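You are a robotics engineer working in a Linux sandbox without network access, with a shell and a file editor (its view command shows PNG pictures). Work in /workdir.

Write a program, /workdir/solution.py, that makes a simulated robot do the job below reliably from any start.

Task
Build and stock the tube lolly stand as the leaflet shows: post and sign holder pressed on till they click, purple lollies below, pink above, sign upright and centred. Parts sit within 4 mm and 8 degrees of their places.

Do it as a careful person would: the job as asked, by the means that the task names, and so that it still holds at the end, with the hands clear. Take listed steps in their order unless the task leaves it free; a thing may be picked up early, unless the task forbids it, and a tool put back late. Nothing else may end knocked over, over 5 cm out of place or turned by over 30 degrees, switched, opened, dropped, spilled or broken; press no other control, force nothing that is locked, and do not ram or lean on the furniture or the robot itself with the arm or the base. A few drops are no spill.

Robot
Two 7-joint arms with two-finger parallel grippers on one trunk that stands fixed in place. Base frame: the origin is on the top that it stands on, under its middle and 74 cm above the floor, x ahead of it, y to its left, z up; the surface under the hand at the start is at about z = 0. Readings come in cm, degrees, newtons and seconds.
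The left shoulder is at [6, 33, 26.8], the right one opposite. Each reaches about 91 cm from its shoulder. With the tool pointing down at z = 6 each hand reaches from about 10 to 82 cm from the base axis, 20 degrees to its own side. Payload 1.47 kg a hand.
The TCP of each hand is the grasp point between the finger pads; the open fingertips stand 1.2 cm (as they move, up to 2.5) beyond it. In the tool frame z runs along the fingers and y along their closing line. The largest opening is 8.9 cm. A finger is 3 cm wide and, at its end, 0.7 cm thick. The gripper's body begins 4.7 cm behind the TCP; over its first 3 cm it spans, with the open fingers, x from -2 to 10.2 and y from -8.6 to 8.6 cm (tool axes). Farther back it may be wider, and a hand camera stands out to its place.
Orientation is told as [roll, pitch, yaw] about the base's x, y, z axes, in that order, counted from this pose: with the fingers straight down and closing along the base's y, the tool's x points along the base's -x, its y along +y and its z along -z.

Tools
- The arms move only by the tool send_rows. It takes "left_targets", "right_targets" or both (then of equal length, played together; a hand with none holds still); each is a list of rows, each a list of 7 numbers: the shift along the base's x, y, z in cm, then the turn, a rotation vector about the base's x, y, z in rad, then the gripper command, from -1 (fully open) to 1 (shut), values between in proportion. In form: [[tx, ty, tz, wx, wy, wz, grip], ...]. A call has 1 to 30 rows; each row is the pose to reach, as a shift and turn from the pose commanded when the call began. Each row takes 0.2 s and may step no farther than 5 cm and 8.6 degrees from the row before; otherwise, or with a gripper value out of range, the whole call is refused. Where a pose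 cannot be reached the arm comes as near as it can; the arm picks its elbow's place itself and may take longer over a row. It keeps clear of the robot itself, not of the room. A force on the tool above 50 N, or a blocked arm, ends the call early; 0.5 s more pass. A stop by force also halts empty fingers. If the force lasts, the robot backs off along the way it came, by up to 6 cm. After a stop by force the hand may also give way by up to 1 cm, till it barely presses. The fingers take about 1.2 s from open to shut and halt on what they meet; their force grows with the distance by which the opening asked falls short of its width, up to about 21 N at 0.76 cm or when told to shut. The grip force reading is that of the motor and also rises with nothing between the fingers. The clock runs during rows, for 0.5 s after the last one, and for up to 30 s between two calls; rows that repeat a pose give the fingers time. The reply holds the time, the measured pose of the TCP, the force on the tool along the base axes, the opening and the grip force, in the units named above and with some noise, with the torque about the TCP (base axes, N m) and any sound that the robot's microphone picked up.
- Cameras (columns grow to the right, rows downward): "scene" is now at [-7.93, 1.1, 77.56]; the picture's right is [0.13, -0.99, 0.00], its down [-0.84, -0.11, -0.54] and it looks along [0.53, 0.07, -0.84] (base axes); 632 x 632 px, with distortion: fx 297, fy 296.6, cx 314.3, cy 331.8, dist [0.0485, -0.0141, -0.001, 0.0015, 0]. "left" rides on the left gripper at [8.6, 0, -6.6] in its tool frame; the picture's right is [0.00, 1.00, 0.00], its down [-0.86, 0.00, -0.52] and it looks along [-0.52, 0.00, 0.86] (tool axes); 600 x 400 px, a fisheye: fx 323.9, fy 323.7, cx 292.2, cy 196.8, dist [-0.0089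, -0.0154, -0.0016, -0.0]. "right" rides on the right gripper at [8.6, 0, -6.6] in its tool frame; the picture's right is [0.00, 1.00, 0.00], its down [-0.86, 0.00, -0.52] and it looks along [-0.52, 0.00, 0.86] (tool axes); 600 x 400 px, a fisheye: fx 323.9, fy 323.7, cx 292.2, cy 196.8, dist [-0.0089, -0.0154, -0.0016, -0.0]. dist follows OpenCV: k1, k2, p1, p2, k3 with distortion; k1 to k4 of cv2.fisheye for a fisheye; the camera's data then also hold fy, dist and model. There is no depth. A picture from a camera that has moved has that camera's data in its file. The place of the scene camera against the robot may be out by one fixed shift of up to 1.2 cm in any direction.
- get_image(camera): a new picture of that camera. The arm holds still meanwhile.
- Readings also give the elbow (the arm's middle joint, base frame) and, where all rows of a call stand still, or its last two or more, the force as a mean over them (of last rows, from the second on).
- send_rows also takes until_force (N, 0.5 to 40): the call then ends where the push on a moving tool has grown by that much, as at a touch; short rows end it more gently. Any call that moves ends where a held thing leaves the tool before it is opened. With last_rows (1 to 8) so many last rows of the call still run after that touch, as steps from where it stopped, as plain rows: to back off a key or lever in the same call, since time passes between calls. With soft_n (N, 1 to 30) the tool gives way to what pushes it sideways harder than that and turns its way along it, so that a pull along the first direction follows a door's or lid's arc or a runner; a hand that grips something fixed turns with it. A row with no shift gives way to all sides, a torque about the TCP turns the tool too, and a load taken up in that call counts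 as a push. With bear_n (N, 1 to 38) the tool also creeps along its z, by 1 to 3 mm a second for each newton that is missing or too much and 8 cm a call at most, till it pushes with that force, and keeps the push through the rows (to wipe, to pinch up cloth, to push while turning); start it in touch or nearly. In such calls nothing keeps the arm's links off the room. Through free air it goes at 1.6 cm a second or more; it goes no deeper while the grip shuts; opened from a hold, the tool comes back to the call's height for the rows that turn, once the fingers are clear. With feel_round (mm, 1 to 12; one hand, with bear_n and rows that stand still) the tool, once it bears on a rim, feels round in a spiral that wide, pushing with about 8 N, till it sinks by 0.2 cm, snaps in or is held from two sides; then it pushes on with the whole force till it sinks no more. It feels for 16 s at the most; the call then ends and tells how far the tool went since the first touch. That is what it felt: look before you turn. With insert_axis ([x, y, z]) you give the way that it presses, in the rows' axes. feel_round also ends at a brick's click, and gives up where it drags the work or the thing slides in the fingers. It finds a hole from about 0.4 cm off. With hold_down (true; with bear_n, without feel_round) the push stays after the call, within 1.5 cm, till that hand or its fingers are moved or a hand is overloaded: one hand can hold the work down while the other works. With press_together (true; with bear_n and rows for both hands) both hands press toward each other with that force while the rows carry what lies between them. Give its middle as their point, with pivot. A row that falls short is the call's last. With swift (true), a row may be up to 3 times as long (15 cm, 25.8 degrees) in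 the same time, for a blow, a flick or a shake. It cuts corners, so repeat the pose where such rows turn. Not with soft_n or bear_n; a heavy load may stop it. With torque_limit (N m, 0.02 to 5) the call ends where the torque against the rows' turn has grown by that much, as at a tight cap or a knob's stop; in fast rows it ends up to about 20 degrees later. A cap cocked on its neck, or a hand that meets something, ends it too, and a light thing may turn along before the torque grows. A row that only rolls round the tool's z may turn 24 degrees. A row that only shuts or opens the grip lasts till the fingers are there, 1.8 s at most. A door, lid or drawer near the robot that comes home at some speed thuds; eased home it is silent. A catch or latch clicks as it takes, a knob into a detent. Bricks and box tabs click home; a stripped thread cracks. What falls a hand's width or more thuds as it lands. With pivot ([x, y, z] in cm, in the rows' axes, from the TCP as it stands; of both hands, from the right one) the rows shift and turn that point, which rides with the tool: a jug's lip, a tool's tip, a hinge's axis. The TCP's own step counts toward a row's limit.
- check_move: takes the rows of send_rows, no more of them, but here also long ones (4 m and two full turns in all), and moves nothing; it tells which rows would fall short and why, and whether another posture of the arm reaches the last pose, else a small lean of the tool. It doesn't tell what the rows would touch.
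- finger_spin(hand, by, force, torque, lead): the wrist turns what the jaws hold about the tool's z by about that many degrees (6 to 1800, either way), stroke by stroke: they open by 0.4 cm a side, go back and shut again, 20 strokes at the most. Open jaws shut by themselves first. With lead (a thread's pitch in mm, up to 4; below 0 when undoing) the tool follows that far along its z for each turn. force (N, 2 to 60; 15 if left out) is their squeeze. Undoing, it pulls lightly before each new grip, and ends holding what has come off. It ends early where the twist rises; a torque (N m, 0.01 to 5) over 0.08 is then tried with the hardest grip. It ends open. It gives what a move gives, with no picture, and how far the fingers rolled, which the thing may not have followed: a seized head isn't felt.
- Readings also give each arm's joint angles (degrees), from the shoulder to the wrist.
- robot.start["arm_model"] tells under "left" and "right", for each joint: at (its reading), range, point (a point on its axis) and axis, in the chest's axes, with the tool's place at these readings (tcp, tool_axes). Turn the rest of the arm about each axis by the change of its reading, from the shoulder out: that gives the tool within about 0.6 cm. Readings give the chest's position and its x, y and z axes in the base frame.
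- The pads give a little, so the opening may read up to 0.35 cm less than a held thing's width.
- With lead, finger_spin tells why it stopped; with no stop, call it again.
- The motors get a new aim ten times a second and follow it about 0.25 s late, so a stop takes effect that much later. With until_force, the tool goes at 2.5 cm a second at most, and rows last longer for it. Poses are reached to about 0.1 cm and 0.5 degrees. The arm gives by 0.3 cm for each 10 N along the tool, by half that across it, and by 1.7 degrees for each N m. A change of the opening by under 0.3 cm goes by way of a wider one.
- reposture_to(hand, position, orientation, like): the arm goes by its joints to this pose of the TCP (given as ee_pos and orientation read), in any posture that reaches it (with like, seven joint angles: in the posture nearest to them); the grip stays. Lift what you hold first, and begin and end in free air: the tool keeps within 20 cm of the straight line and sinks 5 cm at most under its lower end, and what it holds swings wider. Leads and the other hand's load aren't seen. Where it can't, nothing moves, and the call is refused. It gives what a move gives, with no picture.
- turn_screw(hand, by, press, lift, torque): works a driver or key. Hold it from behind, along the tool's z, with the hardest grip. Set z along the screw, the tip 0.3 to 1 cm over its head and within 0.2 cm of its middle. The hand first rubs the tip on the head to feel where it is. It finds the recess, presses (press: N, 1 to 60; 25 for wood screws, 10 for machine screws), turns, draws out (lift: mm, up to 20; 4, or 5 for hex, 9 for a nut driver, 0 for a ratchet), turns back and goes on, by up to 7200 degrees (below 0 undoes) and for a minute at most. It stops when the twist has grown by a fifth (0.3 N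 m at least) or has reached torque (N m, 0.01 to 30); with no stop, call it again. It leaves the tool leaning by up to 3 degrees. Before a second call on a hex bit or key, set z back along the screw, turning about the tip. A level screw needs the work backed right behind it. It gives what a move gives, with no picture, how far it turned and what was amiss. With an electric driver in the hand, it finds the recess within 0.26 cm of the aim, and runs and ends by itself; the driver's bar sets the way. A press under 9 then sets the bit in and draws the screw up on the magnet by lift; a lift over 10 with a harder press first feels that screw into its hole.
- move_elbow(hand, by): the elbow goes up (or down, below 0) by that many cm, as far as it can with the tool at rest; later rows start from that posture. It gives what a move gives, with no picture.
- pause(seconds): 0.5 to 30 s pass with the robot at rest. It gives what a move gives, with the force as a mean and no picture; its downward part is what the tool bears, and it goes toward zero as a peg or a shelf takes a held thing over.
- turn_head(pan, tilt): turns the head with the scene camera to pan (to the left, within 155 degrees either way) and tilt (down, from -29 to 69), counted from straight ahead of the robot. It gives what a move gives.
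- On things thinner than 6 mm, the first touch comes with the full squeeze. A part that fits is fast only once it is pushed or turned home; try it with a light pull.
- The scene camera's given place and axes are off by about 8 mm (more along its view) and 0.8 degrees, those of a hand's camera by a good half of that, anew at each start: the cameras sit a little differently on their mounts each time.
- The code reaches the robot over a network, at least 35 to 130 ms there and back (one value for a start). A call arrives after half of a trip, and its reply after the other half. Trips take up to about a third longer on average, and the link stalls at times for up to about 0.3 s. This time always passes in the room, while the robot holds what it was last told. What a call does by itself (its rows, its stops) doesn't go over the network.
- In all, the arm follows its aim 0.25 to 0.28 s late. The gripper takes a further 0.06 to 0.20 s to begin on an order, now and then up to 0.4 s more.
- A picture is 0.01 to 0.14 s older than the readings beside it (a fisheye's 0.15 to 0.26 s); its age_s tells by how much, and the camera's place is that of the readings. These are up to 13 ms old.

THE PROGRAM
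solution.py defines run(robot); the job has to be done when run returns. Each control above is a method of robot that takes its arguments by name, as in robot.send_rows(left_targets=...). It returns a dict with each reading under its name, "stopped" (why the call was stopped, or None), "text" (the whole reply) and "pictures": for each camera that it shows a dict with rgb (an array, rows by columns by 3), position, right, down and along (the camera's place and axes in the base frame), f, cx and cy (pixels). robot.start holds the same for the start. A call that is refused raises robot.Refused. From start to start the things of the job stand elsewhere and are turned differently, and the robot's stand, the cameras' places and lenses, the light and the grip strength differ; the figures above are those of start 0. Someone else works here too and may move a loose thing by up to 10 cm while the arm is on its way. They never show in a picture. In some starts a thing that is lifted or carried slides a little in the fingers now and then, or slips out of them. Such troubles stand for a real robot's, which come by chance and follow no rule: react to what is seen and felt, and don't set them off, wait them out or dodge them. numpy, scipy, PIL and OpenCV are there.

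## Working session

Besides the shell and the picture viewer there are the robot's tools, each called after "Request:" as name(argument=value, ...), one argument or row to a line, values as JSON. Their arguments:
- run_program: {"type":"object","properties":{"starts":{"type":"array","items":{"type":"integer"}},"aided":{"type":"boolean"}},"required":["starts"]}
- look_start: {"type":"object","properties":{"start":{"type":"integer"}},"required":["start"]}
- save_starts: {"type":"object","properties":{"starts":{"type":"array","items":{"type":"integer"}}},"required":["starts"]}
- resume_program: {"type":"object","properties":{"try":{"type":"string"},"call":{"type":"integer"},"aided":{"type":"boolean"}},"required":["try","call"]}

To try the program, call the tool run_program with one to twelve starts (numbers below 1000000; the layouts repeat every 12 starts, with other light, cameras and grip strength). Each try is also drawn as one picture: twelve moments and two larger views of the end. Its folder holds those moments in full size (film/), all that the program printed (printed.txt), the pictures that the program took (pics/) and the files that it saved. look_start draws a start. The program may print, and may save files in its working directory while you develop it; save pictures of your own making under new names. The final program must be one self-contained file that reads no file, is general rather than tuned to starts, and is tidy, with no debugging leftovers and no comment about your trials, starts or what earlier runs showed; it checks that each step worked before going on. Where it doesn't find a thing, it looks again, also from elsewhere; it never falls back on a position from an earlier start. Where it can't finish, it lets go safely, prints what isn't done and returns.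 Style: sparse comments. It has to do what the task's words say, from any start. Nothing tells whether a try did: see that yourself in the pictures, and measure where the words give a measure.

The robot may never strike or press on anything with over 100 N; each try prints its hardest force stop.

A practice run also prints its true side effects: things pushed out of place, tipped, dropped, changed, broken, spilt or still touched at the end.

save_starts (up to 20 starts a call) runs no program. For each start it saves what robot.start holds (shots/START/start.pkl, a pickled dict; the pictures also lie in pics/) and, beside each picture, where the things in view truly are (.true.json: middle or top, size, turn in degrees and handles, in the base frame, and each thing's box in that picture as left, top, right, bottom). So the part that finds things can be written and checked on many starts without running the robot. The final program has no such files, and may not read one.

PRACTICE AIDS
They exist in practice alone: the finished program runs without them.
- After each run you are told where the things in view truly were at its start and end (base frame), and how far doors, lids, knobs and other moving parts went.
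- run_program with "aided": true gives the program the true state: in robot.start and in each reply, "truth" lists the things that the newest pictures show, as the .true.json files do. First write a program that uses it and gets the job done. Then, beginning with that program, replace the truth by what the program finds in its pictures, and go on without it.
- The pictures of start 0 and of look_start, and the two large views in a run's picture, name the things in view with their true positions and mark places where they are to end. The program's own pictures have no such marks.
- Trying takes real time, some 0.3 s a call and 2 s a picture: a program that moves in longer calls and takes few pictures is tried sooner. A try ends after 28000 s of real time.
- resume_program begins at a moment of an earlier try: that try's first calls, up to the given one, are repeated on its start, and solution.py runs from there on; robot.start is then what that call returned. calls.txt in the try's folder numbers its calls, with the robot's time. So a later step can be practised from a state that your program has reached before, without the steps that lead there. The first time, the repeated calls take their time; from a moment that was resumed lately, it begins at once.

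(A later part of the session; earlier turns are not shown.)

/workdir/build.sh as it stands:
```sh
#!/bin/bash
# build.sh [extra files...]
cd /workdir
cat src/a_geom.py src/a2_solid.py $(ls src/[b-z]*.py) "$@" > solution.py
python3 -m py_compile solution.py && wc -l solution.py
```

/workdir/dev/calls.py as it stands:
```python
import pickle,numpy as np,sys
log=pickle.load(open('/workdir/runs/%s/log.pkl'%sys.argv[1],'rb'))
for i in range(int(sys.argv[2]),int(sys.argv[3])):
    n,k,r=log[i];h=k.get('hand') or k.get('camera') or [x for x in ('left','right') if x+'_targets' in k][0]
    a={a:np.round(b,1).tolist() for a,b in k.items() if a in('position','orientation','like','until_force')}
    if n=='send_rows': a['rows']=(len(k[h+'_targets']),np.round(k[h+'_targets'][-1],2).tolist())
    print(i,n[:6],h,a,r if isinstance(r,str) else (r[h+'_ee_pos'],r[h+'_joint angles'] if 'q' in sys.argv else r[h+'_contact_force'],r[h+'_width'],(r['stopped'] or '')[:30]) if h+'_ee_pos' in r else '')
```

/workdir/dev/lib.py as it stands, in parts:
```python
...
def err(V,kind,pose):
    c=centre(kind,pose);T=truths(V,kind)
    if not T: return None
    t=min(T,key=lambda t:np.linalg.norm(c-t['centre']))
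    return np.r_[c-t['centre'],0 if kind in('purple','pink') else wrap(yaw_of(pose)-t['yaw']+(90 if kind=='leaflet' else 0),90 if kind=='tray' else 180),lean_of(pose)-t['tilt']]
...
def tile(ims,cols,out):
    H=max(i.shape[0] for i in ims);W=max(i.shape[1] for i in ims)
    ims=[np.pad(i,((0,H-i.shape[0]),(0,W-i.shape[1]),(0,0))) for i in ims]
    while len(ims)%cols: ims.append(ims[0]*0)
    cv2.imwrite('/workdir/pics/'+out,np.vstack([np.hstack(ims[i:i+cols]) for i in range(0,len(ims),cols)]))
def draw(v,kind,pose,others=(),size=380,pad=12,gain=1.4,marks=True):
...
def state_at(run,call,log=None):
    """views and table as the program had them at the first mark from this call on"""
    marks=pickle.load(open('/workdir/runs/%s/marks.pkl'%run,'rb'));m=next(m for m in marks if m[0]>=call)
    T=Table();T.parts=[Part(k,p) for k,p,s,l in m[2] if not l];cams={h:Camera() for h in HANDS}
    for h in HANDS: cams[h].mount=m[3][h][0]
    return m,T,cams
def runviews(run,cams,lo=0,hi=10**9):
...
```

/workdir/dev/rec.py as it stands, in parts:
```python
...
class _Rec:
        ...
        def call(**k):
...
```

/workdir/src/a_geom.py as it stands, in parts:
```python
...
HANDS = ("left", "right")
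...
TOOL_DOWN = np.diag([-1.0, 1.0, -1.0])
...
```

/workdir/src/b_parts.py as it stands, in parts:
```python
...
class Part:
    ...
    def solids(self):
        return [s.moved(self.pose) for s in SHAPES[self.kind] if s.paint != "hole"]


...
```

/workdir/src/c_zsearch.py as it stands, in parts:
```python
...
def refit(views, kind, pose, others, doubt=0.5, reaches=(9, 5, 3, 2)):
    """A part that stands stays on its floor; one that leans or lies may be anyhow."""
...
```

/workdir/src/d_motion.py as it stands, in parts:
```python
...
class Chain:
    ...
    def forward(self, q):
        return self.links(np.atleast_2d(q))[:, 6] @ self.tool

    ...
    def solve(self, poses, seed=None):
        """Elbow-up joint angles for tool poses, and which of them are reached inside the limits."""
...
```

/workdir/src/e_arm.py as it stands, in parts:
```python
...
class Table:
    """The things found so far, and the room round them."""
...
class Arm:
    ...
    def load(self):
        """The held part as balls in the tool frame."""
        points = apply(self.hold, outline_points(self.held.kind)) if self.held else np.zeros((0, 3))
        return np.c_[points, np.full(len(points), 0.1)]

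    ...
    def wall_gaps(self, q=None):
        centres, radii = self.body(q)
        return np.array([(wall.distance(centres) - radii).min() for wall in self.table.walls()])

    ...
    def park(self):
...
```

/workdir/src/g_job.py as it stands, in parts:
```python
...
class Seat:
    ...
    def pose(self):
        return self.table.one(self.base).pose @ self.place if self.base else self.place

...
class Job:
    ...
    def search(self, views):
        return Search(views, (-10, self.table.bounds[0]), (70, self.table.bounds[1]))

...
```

```bash
cd /workdir; cat /tmp/sub.py; cat dev/lib.py | head -60; for s in 36 38 39 40 42 44 45 46 47; do head -1 runs/024_start$s/dev.txt | cut -c1-50; done; for s in 13 17 19; do head -1 runs/020_start$s/dev.txt | cut -c1-50; done
```

```text
def sub(f,a,b,n=1):
    s=open(f).read(); assert s.count(a)>=1,(f,a); assert n==0 or s.count(a)==n,(f,a,s.count(a)); open(f,'w').write(s.replace(a,b))
A='src/e_arm.py';P='src/f_plan.py';G='src/g_job.py';Z='src/c_zsearch.py';V='src/c_vision.py'
import glob,pickle,time,os
for _f in sorted(glob.glob('/workdir/src/*.py'),key=lambda f:f.replace('a_','a0')): exec(compile(open(_f).read(),_f,'exec'))
np.set_printoptions(precision=2,suppress=True,linewidth=170)
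def tool_of(st,h): return frame(st[h+'_ee_pos'],Rotation.from_euler('xyz',st[h+'_orientation'],degrees=True).as_matrix()@TOOL_DOWN)
COLS=[cylinder(5,0,31,None,6,y) for y in (-33,33)]
def loadlog(path):
    log=pickle.load(open('/workdir/runs/'+path+'/log.pkl','rb'));F=iter(picfiles(path))
    for n,k,r in log:
        if n=='get_image' and 'rgb' not in r['pictures'][k['camera']]: r['pictures'][k['camera']]['rgb']=cv2.imread(next(F))[...,::-1].copy()
    return log
def logviews(path,cams=None,learn=True):
    log=loadlog(path);out=[];last=log[0][2]
    cams=cams or {h:Camera() for h in HANDS}
    for i,(n,k,r) in enumerate(log):
        if isinstance(r,dict) and 'clock' in r: last=r
        if n=='get_image':
            h=k['camera'];T=tool_of(last,h)
            v=View(r['pictures'][h],cams[h],finger_solids(T,last[h+'_width'])+COLS+TRUNK);v.hand=h;v.truth=r.get('truth');v.call=i;v.state=last;v.tool=T;out.append(v)
            if learn and len(out)<=13: v.learn_table()
    return out
KN={'foot':'weighted stand foot','tier':'upper tier','sign':'stand sign','post':'stand post','holder':'sign holder','purple':'purple tube lolly','pink':'pink tube lolly','leaflet':'leaflet','tray':'lolly tray','block':'parts block','rest':'sign rest'}
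HT={'foot':1.9,'tier':1.2,'sign':4.5,'post':7.35,'holder':3.9,'purple':4,'pink':4,'tray':1.1,'block':1.3,'rest':1}
def centre(kind,pose): return apply(pose,(9.65,0,13.3) if kind=='leaflet' else (0,0,HT[kind]))
def truths(V,kind):
    T={}
    for v in V:
        for t in v.truth or []:
            if KN[kind] in t['name']: T[tuple(t['centre'])]=t
    return list(T.values())
def err(V,kind,pose):
    c=centre(kind,pose);T=truths(V,kind)
    if not T: return None
    t=min(T,key=lambda t:np.linalg.norm(c-t['centre']))
    return np.r_[c-t['centre'],0 if kind in('purple','pink') else wrap(yaw_of(pose)-t['yaw']+(90 if kind=='leaflet' else 0),90 if kind=='tray' else 180),lean_of(pose)-t['tilt']]
def bgr(v,gain=1.4): return np.ascontiguousarray((255*(v.rgb[...,::-1]/255.)**(1/gain)).astype(np.uint8))
def tile(ims,cols,out):
    H=max(i.shape[0] for i in ims);W=max(i.shape[1] for i in ims)
    ims=[np.pad(i,((0,H-i.shape[0]),(0,W-i.shape[1]),(0,0))) for i in ims]
    while len(ims)%cols: ims.append(ims[0]*0)
    cv2.imwrite('/workdir/pics/'+out,np.vstack([np.hstack(ims[i:i+cols]) for i in range(0,len(ims),cols)]))
def draw(v,kind,pose,others=(),size=380,pad=12,gain=1.4,marks=True):
    e=Edges(v,kind,pose,2,others);pts=e.expected if len(e.expected) else v.project(pose[:3,3])[None]
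    c=(pts.max(0)+pts.min(0))/2;r=(pts.max(0)-pts.min(0)).max()/2+pad;s=size/(2*r)
    M=np.array([[-s,0,size/2+s*c[0]],[0,-s,size/2+s*c[1]]]);im=cv2.warpAffine(bgr(v,gain),M,(size,size),flags=cv2.INTER_CUBIC)
    if marks:
      for p,f,w,o in zip(e.expected,e.found,e.weight,e.outline):
        P=lambda p:tuple(int(x) for x in np.round((M@np.r_[p,1])*16))
        cv2.circle(im,P(p),20,((0,255,0) if o else (255,255,0)) if w>.3 else (0,0,255),-1,cv2.LINE_AA,4)
        if w>.3: cv2.line(im,P(p),P(f),(255,0,255),1,cv2.LINE_AA,4)
    return im
def ortho(v,o,ex,ey,w,h,s=40,grid=1.,gain=1.5):
    a=np.arange(w[0]*s,w[1]*s)/s;b=np.arange(h[1]*s,h[0]*s,-1)/s
    P=np.array(o,float)+a[None,:,None]*np.array(ex,float)+b[:,None,None]*np.array(ey,float)
    uv=v.project(P).astype(np.float32);im=cv2.remap(bgr(v,gain),uv[...,0],uv[...,1],cv2.INTER_CUBIC);ov=im.copy()
    for x in np.arange(np.ceil(w[0]/grid)*grid,w[1],grid):
        u=int(round((x-w[0])*s));cv2.line(ov,(u,0),(u,im.shape[0]),(255,0,0),1);[cv2.putText(i,'%g'%x,(u+1,10),0,.35,(0,255,255)) for i in (im,ov)]
    for y in np.arange(np.ceil(h[0]/grid)*grid,h[1],grid):
        u=int(round((h[1]-y)*s));cv2.line(ov,(0,u),(im.shape[1],u),(255,0,0),1);[cv2.putText(i,'%g'%y,(0,u-1),0,.35,(0,255,255)) for i in (im,ov)]
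    return cv2.addWeighted(im,.75,ov,.25,0)
def cams_of(m):
  69 STOCK 13 views; edges [-52.5  67.   66. ] [ar
  76 STOCK 13 views; edges [-46.5  71.   66. ] [ar
  71 STOCK 13 views; edges [-57.   61.5  66. ] [ar
  71 STOCK 13 views; edges [-57.  62.  66.] [array
  70 STOCK 13 views; edges [-52.   66.5  66. ] [ar
  69 STOCK 13 views; edges [-61.  57.  66.] [array
  70 STOCK 13 views; edges [-57.  62.  66.] [array
  70 STOCK 13 views; edges [-52.   65.5  66. ] [ar
  73 STOCK 13 views; edges [-52.   66.5  66. ] [ar
  71 STOCK 13 views; edges -52.0 67.5 [array([ 0.2
  71 STOCK 13 views; edges -52.0 66.5 [array([-0.0
  71 STOCK 13 views; edges -52.0 66.0 [array([ 0.5
```

```bash
cd /workdir; grep -v "stops so far" runs/024_start44/dev.txt | awk '$1>=190 && $1<=420' | cut -c1-200 | head -70
```

```text
 191    placed True seat err[ 0.11  0.03 -3.85 -0.38  0.  ] sup [0.12 0.16] n198
 191 PICK tier right [13.42 19.24  0.  ] lean 0 cost 3.1 pitch 0
 198   [refused reposture_to: it found no way there; nothing moved]
 218   [refused reposture_to: it found no way there; nothing moved]
 224    picked False w 2.61
 224 PICK tier right [13.42 19.24  0.  ] lean 0 cost 3.6 pitch 0
 233    hover err[ 0.07  0.03  0.   -0.16  0.  ] sup [0.7] n 508
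 236    picked True w 1.98
 240    base foot err[ 0.01  0.13  0.   -0.38  0.  ] sup [0.4  0.53] n431 moved 0.00 0.0
 240    hold err[ 0.04 -0.03  0.03 -0.09  0.07] sup [0.5  0.49] n833 tip moved [ 0.06  0.05 -0.01] swing 1.0
 245    push True off [ 0.06 -0.07  0.01] F [-0.1 -4.   2.5]
 249    placed True seat err[ 0.01  0.03 -0.    0.62  0.  ] sup [0.47 0.5 ] n843
 249 PICK holder right [ 22.55 -17.66   0.  ] lean 0 cost 1.8 pitch 0
 253    picked False w 2.96
 253 PICK holder right [ 22.72 -18.23   0.  ] lean 0 cost 2.1 pitch 15
 259    hover err[ 0.52 -1.62  0.   -0.37  0.  ] sup [0.45] n 127
 262    picked True w 1.18
 268    base foot err[ 0.01  0.13  0.   -0.38  0.  ] sup [0.32 0.56] n336 moved 0.00 0.0
 268    base tier err[ 0.01  0.03 -0.    0.62  0.  ] sup [0.49 0.5 ] n896 moved 0.00 0.0
 268    hold err[ 0.19 -1.75  0.    0.33 -0.86] sup [0.15 0.2 ] n204 tip moved [0. 0. 0.] swing -0.0
 272    push True off [ 0.18  0.31 -0.08] F [-3.1 -3.7 22.6]
 273   [send_rows ['heard: thud']]
 278    hover err[ 0.11 -0.92  0.09  0.36 12.36] sup [0.15 0.2 ] n 204
 283   ! place the holder did not click
 323 STOCK 13 views; edges [-61.  57.  66.] 
 323       purple  [45.51  5.33  1.07] lean 87 err[ 0.07 -0.    0.15  0.   -2.6 ]
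 323       purple  [31.7  -4.98  4.53] lean 117 err[ 0.01 -0.01  0.25  0.    1.55]
 323       holder  [44.58 20.45  1.24] lean 87 err[ 0.01  0.07 -0.03  0.39  0.59]
 323       missing [] empty 8
 323 PICK purple left [45.51  5.33  1.07] lean 87 cost 2.5 pitch 60
 338    hover err[ 0.06  0.05 -0.16  0.   -3.59] sup [0.76 0.77 0.77] n 159
 341    picked True w 2.13
 344   ! place the left hand was stopped on its way: stopped in row 5 (left hand): the force on the tool changed by as much as was asked; the commanded pose now lies on the row's line, as far along as
 359 STOCK 6 views; edges [-61.  57.  66.] 
 359       purple  [46.72 33.04 34.83] lean 60 err[ 0.06  0.02  0.14  0.   -6.1 ]
 359       purple  [31.7  -4.98  4.53] lean 117 err[ 0.01 -0.01  0.25  0.    1.55]
 359       holder  [44.58 20.45  1.24] lean 87 err[ 0.01  0.07 -0.03  0.39  0.59]
 359       missing ['tier', 'post'] empty 10
 361   ! place the left hand was stopped on its way: stopped in row 4 (left hand): the force on the tool changed by as much as was asked; the commanded pose now lies on the row's line, as far along as
 377 STOCK 6 views; edges [-61.  57.  66.] 
 377       purple  [46.74 33.   34.88] lean 60 err[-0.03  0.    0.08  0.   -6.  ]
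 377       purple  [31.7  -4.98  4.53] lean 117 err[ 0.01 -0.01  0.25  0.    1.55]
 377       holder  [44.58 20.45  1.24] lean 87 err[ 0.01  0.07 -0.03  0.39  0.59]
 377       missing ['tier', 'post'] empty 10
 379   ! place the left hand was stopped on its way: stopped in row 4 (left hand): the force on the tool changed by as much as was asked; the commanded pose now lies on the row's line, as far along as
 395 STOCK 6 views; edges [-61.  57.  66.] 
 395       purple  [46.71 33.03 34.94] lean 60 err[-0.06  0.04  0.14  0.   -5.9 ]
 395       purple  [31.7  -4.98  4.53] lean 117 err[ 0.01 -0.01  0.25  0.    1.55]
 395       holder  [44.58 20.45  1.24] lean 87 err[ 0.01  0.07 -0.03  0.39  0.59]
 395       missing ['tier', 'post'] empty 10
 397   ! place the left hand was stopped on its way: stopped in row 4 (left hand): the force on the tool changed by as much as was asked; the commanded pose now lies on the row's line, as far along as
 413 STOCK 6 views; edges [-61.  57.  66.] 
 413       purple  [46.77 33.04 34.88] lean 60 err[ 0.01  0.04  0.09  0.   -5.1 ]
 413       purple  [31.7  -4.98  4.53] lean 117 err[ 0.01 -0.01  0.25  0.    1.55]
 413       holder  [44.58 20.45  1.24] lean 87 err[ 0.01  0.07 -0.03  0.39  0.59]
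 413       missing ['tier', 'post'] empty 10
 415   ! place the left hand was stopped on its way: stopped in row 4 (left hand): the force on the tool changed by as much as was asked; the commanded pose now lies on the row's line, as far along as
```

```bash
cd /workdir; sed -n 60,120p dev/lib.py; cat /tmp/h.py; python3 dev/calls.py 024_start44 249 274 | cut -c1-250
```

```text
def cams_of(m):
    cams={h:Camera() for h in HANDS}
    for h,x in zip(HANDS,np.reshape(m,(2,6))): cams[h].mount=twist(x)
    return cams
def mv(c): return np.r_[c.mount[:3,3],np.degrees(rotvec(c.mount[:3,:3]))]
def tagged(run,cams):
    V={v.call:v for v in logviews(run,cams,learn=False)};D={}
    for i,t,h,hold in pickle.load(open('/workdir/runs/%s/tags.pkl'%run,'rb')):
        V[i].hold=hold;D.setdefault(t,V[i])
    return D
def picfiles(run): return sorted([f for f in glob.glob('/workdir/runs/%s/pics/*.png'%run) if not os.path.basename(f).startswith('000_')],key=lambda f:int(os.path.basename(f).split('_')[0]))
def readpic(f):
    import json
    p=json.load(open(f[:-4]+'.json'));p['rgb']=cv2.imread(f)[...,::-1].copy();return p
def rawsheet(run,idx,cols=4,scale=.55,out='a.png'):
    F=picfiles(run);ims=[]
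    for i in idx:
        im=cv2.resize((255*(cv2.imread(F[i])/255.)**(1/1.3)).astype(np.uint8),None,fx=scale,fy=scale,interpolation=cv2.INTER_AREA);cv2.putText(im,'%d %s'%(i,os.path.basename(F[i])[:-4]),(3,14),0,.45,(0,255,255));ims.append(im)
    tile(ims,cols,out)
def state_at(run,call,log=None):
    """views and table as the program had them at the first mark from this call on"""
    marks=pickle.load(open('/workdir/runs/%s/marks.pkl'%run,'rb'));m=next(m for m in marks if m[0]>=call)
    T=Table();T.parts=[Part(k,p) for k,p,s,l in m[2] if not l];cams={h:Camera() for h in HANDS}
    for h in HANDS: cams[h].mount=m[3][h][0]
    return m,T,cams
def runviews(run,cams,lo=0,hi=10**9):
    log=pickle.load(open('/workdir/runs/'+run+'/log.pkl','rb'));F=iter(picfiles(run));out=[];last=log[0][2];n0=0
    class L: state=last
    T=Table();A={h:Arm(L,h,T) for h in HANDS};A['left'].other,A['right'].other=A['right'],A['left'];time.sleep=lambda s:None
    for i,(n,k,r) in enumerate(log):
        if isinstance(r,dict) and 'clock' in r: L.state=r
        if n=='get_image':
            f=next(F);n0+=1;h=k['camera']
            if n0>13 and not lo<=i<=hi: continue
            r['pictures'][h]['rgb']=cv2.imread(f)[...,::-1].copy();L.call=lambda *a,**k:r;A[h].camera=cams[h];v=A[h].look()
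            v.hand=h;v.truth=r.get('truth');v.call=i;v.state=L.state;v.tool=A[h].tool
            if n0<=13: v.learn_table()
            if lo<=i<=hi: out.append(v)
    return out
exec(open('/workdir/dev/lib.py').read())
run='021_start25';m,T,cams=state_at(run,256);V=runviews(run,cams,257,270)
H=[p for p in T.parts if p.kind=='holder'][0];others=T.solids([H]);print(len(V),H.pose[:3,3])
f=refit(V,'holder',H.pose,others,0.5,(16,8,4,2));print(f.support,f.each,f.count,err(V,'holder',f.pose))
tile([draw(v,'holder',f.pose,others,420) for v in V]+[draw(v,'holder',f.pose,others,420,marks=False) for v in V],len(V),'h.png')
ims=[]
for v in V:
    c=v.project(apply(f.pose,(0,0,4)));x,y=int(c[0]),int(c[1]);t=v.tint()
    print([t[int(p[1]),int(p[0])] for p in v.project(apply(f.pose,[(0,0,6.9),(0,0,4),(0,0,1),(3.5,0,4),(6,0,4)]))])
    sl=np.s_[max(y-110,0):y+110,x-110:x+110]
    ims+=[cv2.resize(cv2.cvtColor((np.clip(m[sl],0,1)*255).astype(np.uint8),cv2.COLOR_GRAY2BGR),None,fx=1.5,fy=1.5) for m in (v.colour('cream'),(-t[...,0]-t[...,1])*3+.4,t[...,2]+.5)]
tile(ims,3,'h2.png')
249 get_im left {} 
250 repost left {'position': [41.0, 33.0, 40.0], 'orientation': [0.0, 0.0, -180.0], 'like': [-0.0, -23.0, 0.0, 111.1, -0.0, 91.9, -0.0]} ([41.0, 33.01, 40.03], [-0.2, -0.2, -0.1], 8.89, '')
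251 send_r right {'rows': (2, [0.0, 0.0, 0.0, 0.0, 0.0, 0.0, 0.33])} ([39.27, -5.66, 22.24], [0.4, -0.6, -0.8], 2.96, '')
252 repost right {'position': [22.6, -17.7, 15.1], 'orientation': [0.0, 0.0, -72.7], 'like': [42.9, -48.9, 0.0, 168.6, 0.0, 60.3, -64.5]} ([22.54, -17.71, 15.03], [-0.5, -0.2, 0.4], 2.96, '')
253 get_im right {} 
254 send_r right {'rows': (2, [0.0, 0.0, 0.0, 0.0, 0.0, 0.0, 0.33])} ([22.55, -17.7, 15.04], [0.5, 1.2, -0.2], 2.96, '')
255 send_r right {'rows': (2, [-0.41, 1.51, -0.22, -0.25, -0.07, -0.02, 0.33])} ([22.08, -16.16, 14.82], [-0.1, -0.8, 0.7], 2.96, '')
256 get_im right {} 
257 check_ right {} 
258 send_r right {'rows': (2, [0.55, -1.88, -2.9, 0.0, 0.0, 0.01, 0.33])} ([22.55, -18.06, 11.89], [0.3, 0.1, 0.2], 2.96, '')
259 send_r right {'until_force': 4, 'rows': (8, [0.38, -0.97, -3.83, -0.0, -0.0, 0.0, 0.33])} ([23.01, -19.08, 8.06], [0.7, -0.7, 0.0], 2.96, '')
260 send_r right {'rows': (1, [0.0, 0.0, 0.0, 0.0, 0.0, 0.0, 1.0])} ([23.03, -19.06, 8.09], [-0.2, 0.0, -0.4], 1.18, '')
261 send_r right {'rows': (2, [0.0, 0.0, 0.0, 0.0, 0.0, 0.0, 1.0])} ([23.02, -19.06, 8.08], [-0.7, 0.9, 0.0], 1.18, '')
262 send_r right {'until_force': 10, 'rows': (7, [0.0, 0.0, 3.5, 0.0, 0.0, 0.0, 1.0])} ([23.08, -18.94, 11.63], [-0.1, 0.4, 0.1], 1.18, '')
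263 send_r right {'rows': (4, [0.0, 0.0, 8.0, 0.0, 0.0, 0.0, 1.0])} ([23.05, -18.94, 19.52], [0.1, 0.0, -0.2], 1.18, '')
264 repost right {'position': [39.3, -5.4, 30.7], 'orientation': [0.0, -15.0, -86.4], 'like': [45.9, -1.1, 0.0, 104.2, -11.1, 87.1, -46.2]} ([39.29, -5.36, 30.68], [-0.7, -0.7, -0.4], 1.18, '')
265 send_r right {'until_force': 8, 'rows': (2, [-0.0, -0.04, -3.94, 0.0, 0.0, -0.0, 1.0])} ([39.27, -5.48, 26.68], [0.1, 0.1, 0.2], 1.18, '')
266 repost left {'position': [48.1, 9.6, 33.9], 'orientation': [0.0, -25.0, -120.0], 'like': [17.1, 3.1, 0.0, 97.3, 24.4, 85.9, 74.0]} ([48.15, 9.6, 33.93], [0.0, -0.8, -0.3], 8.89, '')
267 get_im right {} 
268 get_im left {} 
269 send_r right {'until_force': 4, 'rows': (3, [0.01, 0.1, -1.46, 0.0, -0.01, 0.01, 1.0])} ([39.24, -5.43, 25.31], [-0.5, 0.1, 0.1], 1.18, '')
270 send_r right {'rows': (14, [0.0, 0.0, 0.0, 0.0, 0.0, 0.0, 1.0])} ([39.21, -5.34, 23.07], [-1.0, 0.1, 2.0], 1.18, '')
271 send_r right {'rows': (10, [0.0, 0.0, 0.0, 0.0, 0.0, 0.0, 1.0])} ([39.29, -5.28, 23.07], [-1.7, -2.7, 14.9], 1.18, '')
272 send_r right {'rows': (10, [0.0, 0.0, 0.0, 0.0, 0.0, 0.0, 1.0])} ([39.4, -5.14, 23.06], [-3.1, -3.7, 22.6], 1.18, '')
273 send_r right {'rows': (2, [0.0, 0.0, 0.0, 0.0, 0.0, 0.0, 0.53])} ([39.39, -5.13, 23.08], [0.4, 0.1, -0.1], 2.14, '')
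```

```bash
cd /workdir; cat > /tmp/h.py <<'E'
exec(open('/workdir/dev/lib.py').read())
run='024_start44';m,T,cams=state_at(run,249);V=runviews(run,cams,250,258)
H=[p for p in T.parts if p.kind=='holder'][0];others=T.solids([H]);print(len(V),H.pose[:3,3],err(V,'holder',H.pose))
ims=[]
for v in V:
    f=refit([v],'holder',H.pose,others,0.5,(16,8,4,2));print(f.support,f.each,f.count,err(V,'holder',f.pose))
    g=refit([v],'holder',H.pose,others,0.25,(4,2));print('  narrow',g.support,g.each,g.count,err(V,'holder',g.pose))
    ims+=[draw(v,'holder',f.pose,others,360),draw(v,'holder',g.pose,others,360),draw(v,'holder',g.pose,others,360,marks=False)]
tile(ims,3,'h.png')
E
python3 /tmp/h.py
```

```text
2 [ 22.55 -17.66   0.  ] [0.05 0.04 0.   0.31 0.  ]
0.5981752856456026 [np.float64(0.5981752856456026)] 108 [ 0.22 -0.53  0.   -0.89  0.  ]
  narrow 0.595836123003518 [np.float64(0.595836123003518)] 108 [ 0.03  0.09  0.   -0.41  0.  ]
0.589728292910801 [np.float64(0.589728292910801)] 119 [ 0.04 -0.01  0.   -0.34  0.  ]
  narrow 0.5933589615487836 [np.float64(0.5933589615487836)] 119 [ 0.04 -0.    0.   -0.34  0.  ]
```

View /workdir/pics/h.png

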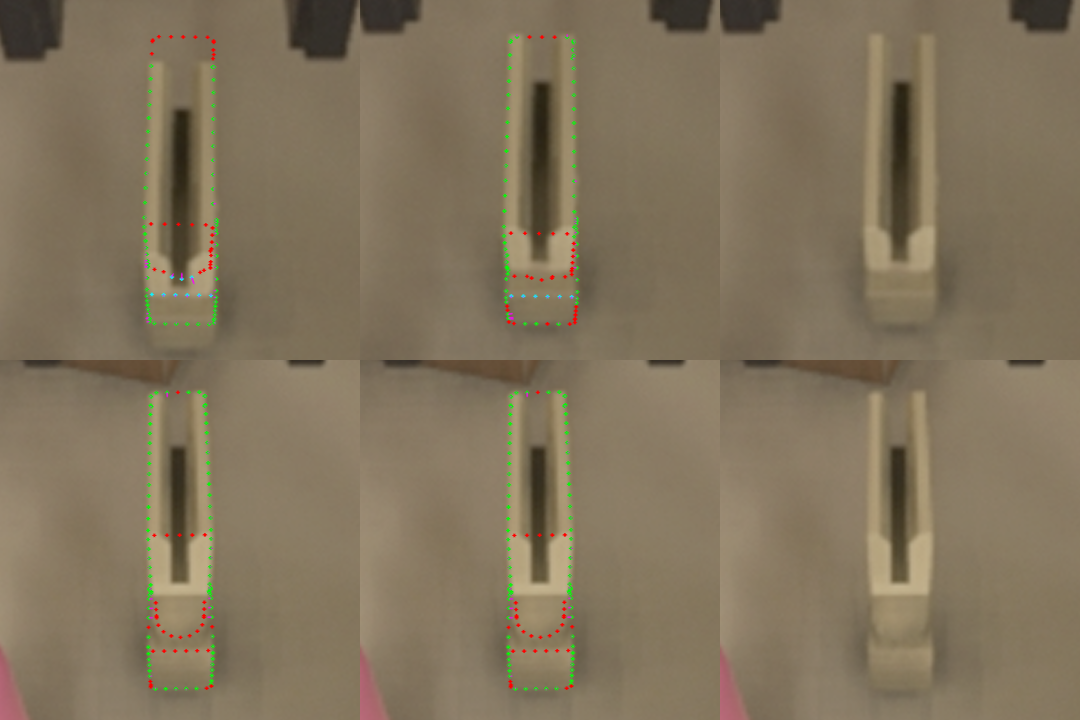

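```bash
cd /workdir; cat > /tmp/w.py <<'E'
exec(open('/workdir/dev/lib.py').read())
log=pickle.load(open('runs/024_start47/log.pkl','rb'))
class L: state=log[0][2]
T=Table();T.bounds[:]=(-52,57,66);A={h:Arm(L,h,T) for h in HANDS}
for h,a in A.items():
    r=a.chain.solve(a.rest)[0][0]
    print(h,np.array([a.wall_gaps(q).min() for q in np.linspace(r,[160,0,-160,80,0,115,0],9)]))
E
python3 /tmp/w.py; python3 - <<'E'
import glob,re,collections,numpy as np
D=collections.defaultdict(list)
for f in glob.glob('/workdir/runs/02[0-4]*/dev.txt'):
    k=None
    for l in open(f):
        m=re.search(r'PICK (\w+)',l)
        if m:k=m[1]
        m=re.search(r' hold .*sup \[([^\]]*)\] n(\d+)',l)
        if m: s=np.array(m[1].split(),float);D[k].append((round(s.mean(),2),int(m[2]),len(s),f[14:25],l.split()[0]))
for k,v in D.items(): print(k,len(v),sorted(v)[:5])
E
grep -h -B3 -A1 "heard: snap" runs/02[0-4]*/dev.txt | grep " push " | awk '{print $0}' | sed 's/.*off//' | tr -d '[]F' | awk '{printf "%s/%s ",$3,$6}'
```

```text
left [11.49  7.71  5.46  4.75  5.34  6.83  6.47  7.39  8.6 ]
right [ 6.51  2.73  0.48 -0.23  0.36  1.85  3.73  5.45  6.51]
purple 116 [(np.float64(0.34), 65, 2, '021_start26', '114'), (np.float64(0.36), 63, 2, '020_start17', '147'), (np.float64(0.36), 101, 2, '020_start17', '102'), (np.float64(0.37), 63, 2, '020_start14', '117'), (np.float64(0.38), 67, 2, '020_start20', '192')]
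post 25 [(np.float64(0.33), 196, 2, '020_start20', '259'), (np.float64(0.33), 209, 2, '024_start44', '184'), (np.float64(0.48), 175, 2, '024_start47', '191'), (np.float64(0.5), 98, 1, '020_start14', '192'), (np.float64(0.52), 180, 2, '021_start28', '184')]
tier 29 [(np.float64(0.47), 846, 2, '020_start20', '299'), (np.float64(0.47), 851, 2, '020_start20', '292'), (np.float64(0.47), 866, 2, '020_start20', '286'), (np.float64(0.48), 867, 2, '020_start15', '279'), (np.float64(0.5), 733, 2, '024_start38', '290')]
holder 29 [(np.float64(0.18), 204, 2, '024_start44', '268'), (np.float64(0.24), 245, 2, '020_start20', '323'), (np.float64(0.28), 212, 2, '020_start21', '245'), (np.float64(0.35), 207, 2, '021_start28', '233'), (np.float64(0.36), 179, 2, '020_start13', '254')]
pink 113 [(np.float64(0.36), 44, 2, '020_start22', '318'), (np.float64(0.36), 82, 2, '020_start21', '298'), (np.float64(0.37), 35, 2, '020_start12', '261'), (np.float64(0.38), 42, 2, '020_start22', '323'), (np.float64(0.38), 94, 2, '020_start17', '363')]
sign 22 [(np.float64(0.43), 489, 2, '021_start25', '394'), (np.float64(0.58), 452, 2, '021_start28', '362'), (np.float64(0.6), 561, 2, '021_start26', '390'), (np.float64(0.61), 567, 2, '020_start12', '377'), (np.float64(0.62), 508, 2, '024_start46', '464')]
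0.1/1.8 0.47/1.1 0.14/0.4 0.06/0.4 0.05/1.2 0.14/14.2 -0.06/-0.2 -0.06/14.7 0.12/2.6 -0.05/14.9 -0.09/15.3 0.03/15.2 -0.08/1.8 -0.03/14.8 0.13/1.8 -0.08/13.6 0.13/1. -0.14/15.5 0.08/1.1 -0.07/15.6 0.02/4.2 0.14/3.3 0.07/13.7 0.1/4.3 -0.04/14.9 0.02/2.5 0.62/4.6 0.06/5.6 0.59/4.8 0.07/0.9 0.29/3.6 0.22/4.5 0.2/4.8 0.11/3.1 -0.04/16.3 0.03/2.9 -0.01/14.5 0./1.7 -0.07/15. -0.07/4.5 0.17/2.5 0./15.3 0.08/3.7 -0.03/14.6 0.12/1.8 0.01/13.8 
```

```bash
cd /workdir; cat > /tmp/exp.py <<'E'

def run(robot):
    j=Job(robot);j.table.parts=[];j.table.bounds[:]=(-52,66,66)
    L,R=j.arms
    L.park();R.park()
    rest=R.joints
    def go(a,q):
        pose=a.chain.forward(np.array(q,float))[0]
        angles=Rotation.from_matrix(pose[:3,:3]@TOOL_DOWN).as_euler("xyz",degrees=True)
        try: r=j.link.call("reposture_to",hand=a.hand,position=pose[:3,3].tolist(),orientation=angles.tolist(),like=list(map(float,q)));s=r['stopped']
        except Setback as e: s=str(e)
        print(np.round(q).astype(int).tolist(),'->',np.round(a.joints).astype(int).tolist(),s or '', round(a.wall_gaps().min(),1))
    T=[160,0,-160,80,0,115,0]
    for way in ([[0,-6,0,80,0,110,0],[80,-6,-80,88,0,110,0],T],
                [[0,8,0,70,0,110,0],[80,8,-80,75,0,110,0],T],
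                [[60,8,-60,75,0,110,0],T],
                [[0,0,0,68,0,115,0],[80,0,-80,76,0,115,0],[150,0,-150,85,0,115,0]],
                [[0,0,0,68,0,115,0],[140,3,-140,85,0,115,0]]):
        for q in way: go(R,q)
        for q in way[-2::-1]+[rest]: go(R,q)
        print()
E
./build.sh /tmp/exp.py
```

```text
1809 solution.py
```

Request:
run_program(
  starts=[47],
)

```text
start 47: the program ran to its end; ended at 62 s after 28 calls; force stops 0; side effects: none; picture: runs/025_start47/film.png
truly, at the start (base frame, cm): weighted stand foot middle [35.3, 7.7, 1.9], turned -81.0 degrees; upper tier middle [14.6, 21.5, 1.2], turned 3.0 degrees; stand sign middle [23.2, -9.7, 5.1], turned -93.0 degrees; purple tube lolly middle [21.5, 40.1, 4.0], turned -33.0 degrees; purple tube lolly middle [34.6, 49.5, 4.0], turned -44.0 degrees; purple tube lolly middle [44.2, 20.9, 4.0], turned -128.0 degrees; purple tube lolly middle [33.1, 27.9, 4.0], turned -94.0 degrees; pink tube lolly middle [41.4, -16.3, 4.0], turned 129.0 degrees; pink tube lolly middle [41.4, -31.5, 4.4], turned -46.0 degrees; pink tube lolly middle [29.7, -10.7, 4.0], turned 81.0 degrees; stand post middle [16.2, 9.1, 8.2], turned -84.0 degrees; leaflet middle [59.7, -1.0, 13.3], turned -94.0 degrees; grape lolly tray middle [33.0, 39.0, 1.1], turned -90.0 degrees; sign rest middle [23.2, -9.7, 1.0], turned -93.0 degrees; strawberry lolly tray middle [36.4, -27.9, 1.1], turned -98.0 degrees; parts block middle [16.6, 5.6, 1.3], turned -84.0 degrees
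truly, at the end (base frame, cm): weighted stand foot middle [35.3, 7.7, 1.9], turned -81.0 degrees; upper tier middle [14.6, 21.5, 1.2], turned 3.0 degrees; stand sign middle [23.2, -9.7, 5.1], turned -93.0 degrees; purple tube lolly middle [21.5, 40.1, 4.0], turned -33.0 degrees; purple tube lolly middle [34.6, 49.5, 4.0], turned -44.0 degrees; purple tube lolly middle [44.2, 20.9, 4.0], turned -128.0 degrees; purple tube lolly middle [33.1, 27.9, 4.0], turned -94.0 degrees; pink tube lolly middle [41.4, -16.3, 4.0], turned 129.0 degrees; pink tube lolly middle [41.4, -31.5, 4.4], turned -46.0 degrees; pink tube lolly middle [14.6, -19.5, 4.0], turned -55.0 degrees; pink tube lolly middle [29.7, -10.7, 4.0], turned 81.0 degrees; stand post middle [16.2, 9.1, 8.2], turned -84.0 degrees; sign holder middle [13.2, -10.4, 3.9], turned 172.0 degrees; strawberry lolly tray middle [36.4, -27.9, 1.1], turned -98.0 degrees; grape lolly tray middle [33.0, 39.0, 1.1], turned -90.0 degrees
[0, -6, 0, 80, 0, 110, 0] -> [0, -6, 0, 80, 0, 110, 0]  6.5
[80, -6, -80, 88, 0, 110, 0] -> [74, -4, -76, 88, 2, 110, -2]  4.0
[160, 0, -160, 80, 0, 115, 0] -> [116, 0, -116, 80, 0, 115, 0]  6.5
[80, -6, -80, 88, 0, 110, 0] -> [77, -5, -78, 88, 1, 110, -1]  3.6
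[0, -6, 0, 80, 0, 110, 0] -> [0, -6, 0, 80, 0, 110, 0]  6.5
[0, -23, 0, 111, 0, 92, 0] -> [0, -23, 0, 111, 0, 92, 0]  6.5

[0, 8, 0, 70, 0, 110, 0] -> [0, 8, 0, 70, 0, 110, 0]  2.6
[80, 8, -80, 75, 0, 110, 0] -> [76, 6, -74, 75, -1, 110, 1]  5.8
[160, 0, -160, 80, 0, 115, 0] -> [127, 0, -127, 80, 0, 115, 0]  6.5
[80, 8, -80, 75, 0, 110, 0] -> [78, 7, -77, 75, -1, 110, 1]  5.8
[0, 8, 0, 70, 0, 110, 0] -> [0, 8, 0, 70, 0, 110, 0]  2.6
[0, -23, 0, 111, 0, 92, 0] -> [0, -23, 0, 111, 0, 92, 0]  6.4

[60, 8, -60, 75, 0, 110, 0] -> [57, 8, -57, 75, 0, 110, 0]  4.7
[160, 0, -160, 80, 0, 115, 0] -> [133, 0, -133, 80, 0, 115, 0]  6.6
[60, 8, -60, 75, 0, 110, 0] -> [57, 8, -57, 75, 0, 110, 0]  4.7
[0, -23, 0, 111, 0, 92, 0] -> [0, -23, 0, 111, 0, 92, 0]  6.6

[0, 0, 0, 68, 0, 115, 0] -> [0, 0, 0, 68, 0, 115, 0]  6.5
[80, 0, -80, 76, 0, 115, 0] -> [0, 0, 0, 76, 0, 115, 0]  6.5
[150, 0, -150, 85, 0, 115, 0] -> [0, 0, 0, 85, 0, 115, 0]  6.5
[80, 0, -80, 76, 0, 115, 0] -> [0, 0, 0, 76, 0, 115, 0]  6.5
[0, 0, 0, 68, 0, 115, 0] -> [0, 0, 0, 68, 0, 115, 0]  6.5
[0, -23, 0, 111, 0, 92, 0] -> [0, -23, 0, 111, 0, 92, 0]  6.5

[0, 0, 0, 68, 0, 115, 0] -> [0, 0, 0, 68, 0, 115, 0]  6.5
[140, 3, -140, 85, 0, 115, 0] -> [129, 4, -130, 85, 1, 115, -1]  8.1
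[0, 0, 0, 68, 0, 115, 0] -> [36, 0, -36, 68, 0, 115, 0]  6.4
[0, -23, 0, 111, 0, 92, 0] -> [0, -23, 0, 111, 0, 92, 0]  6.5
```

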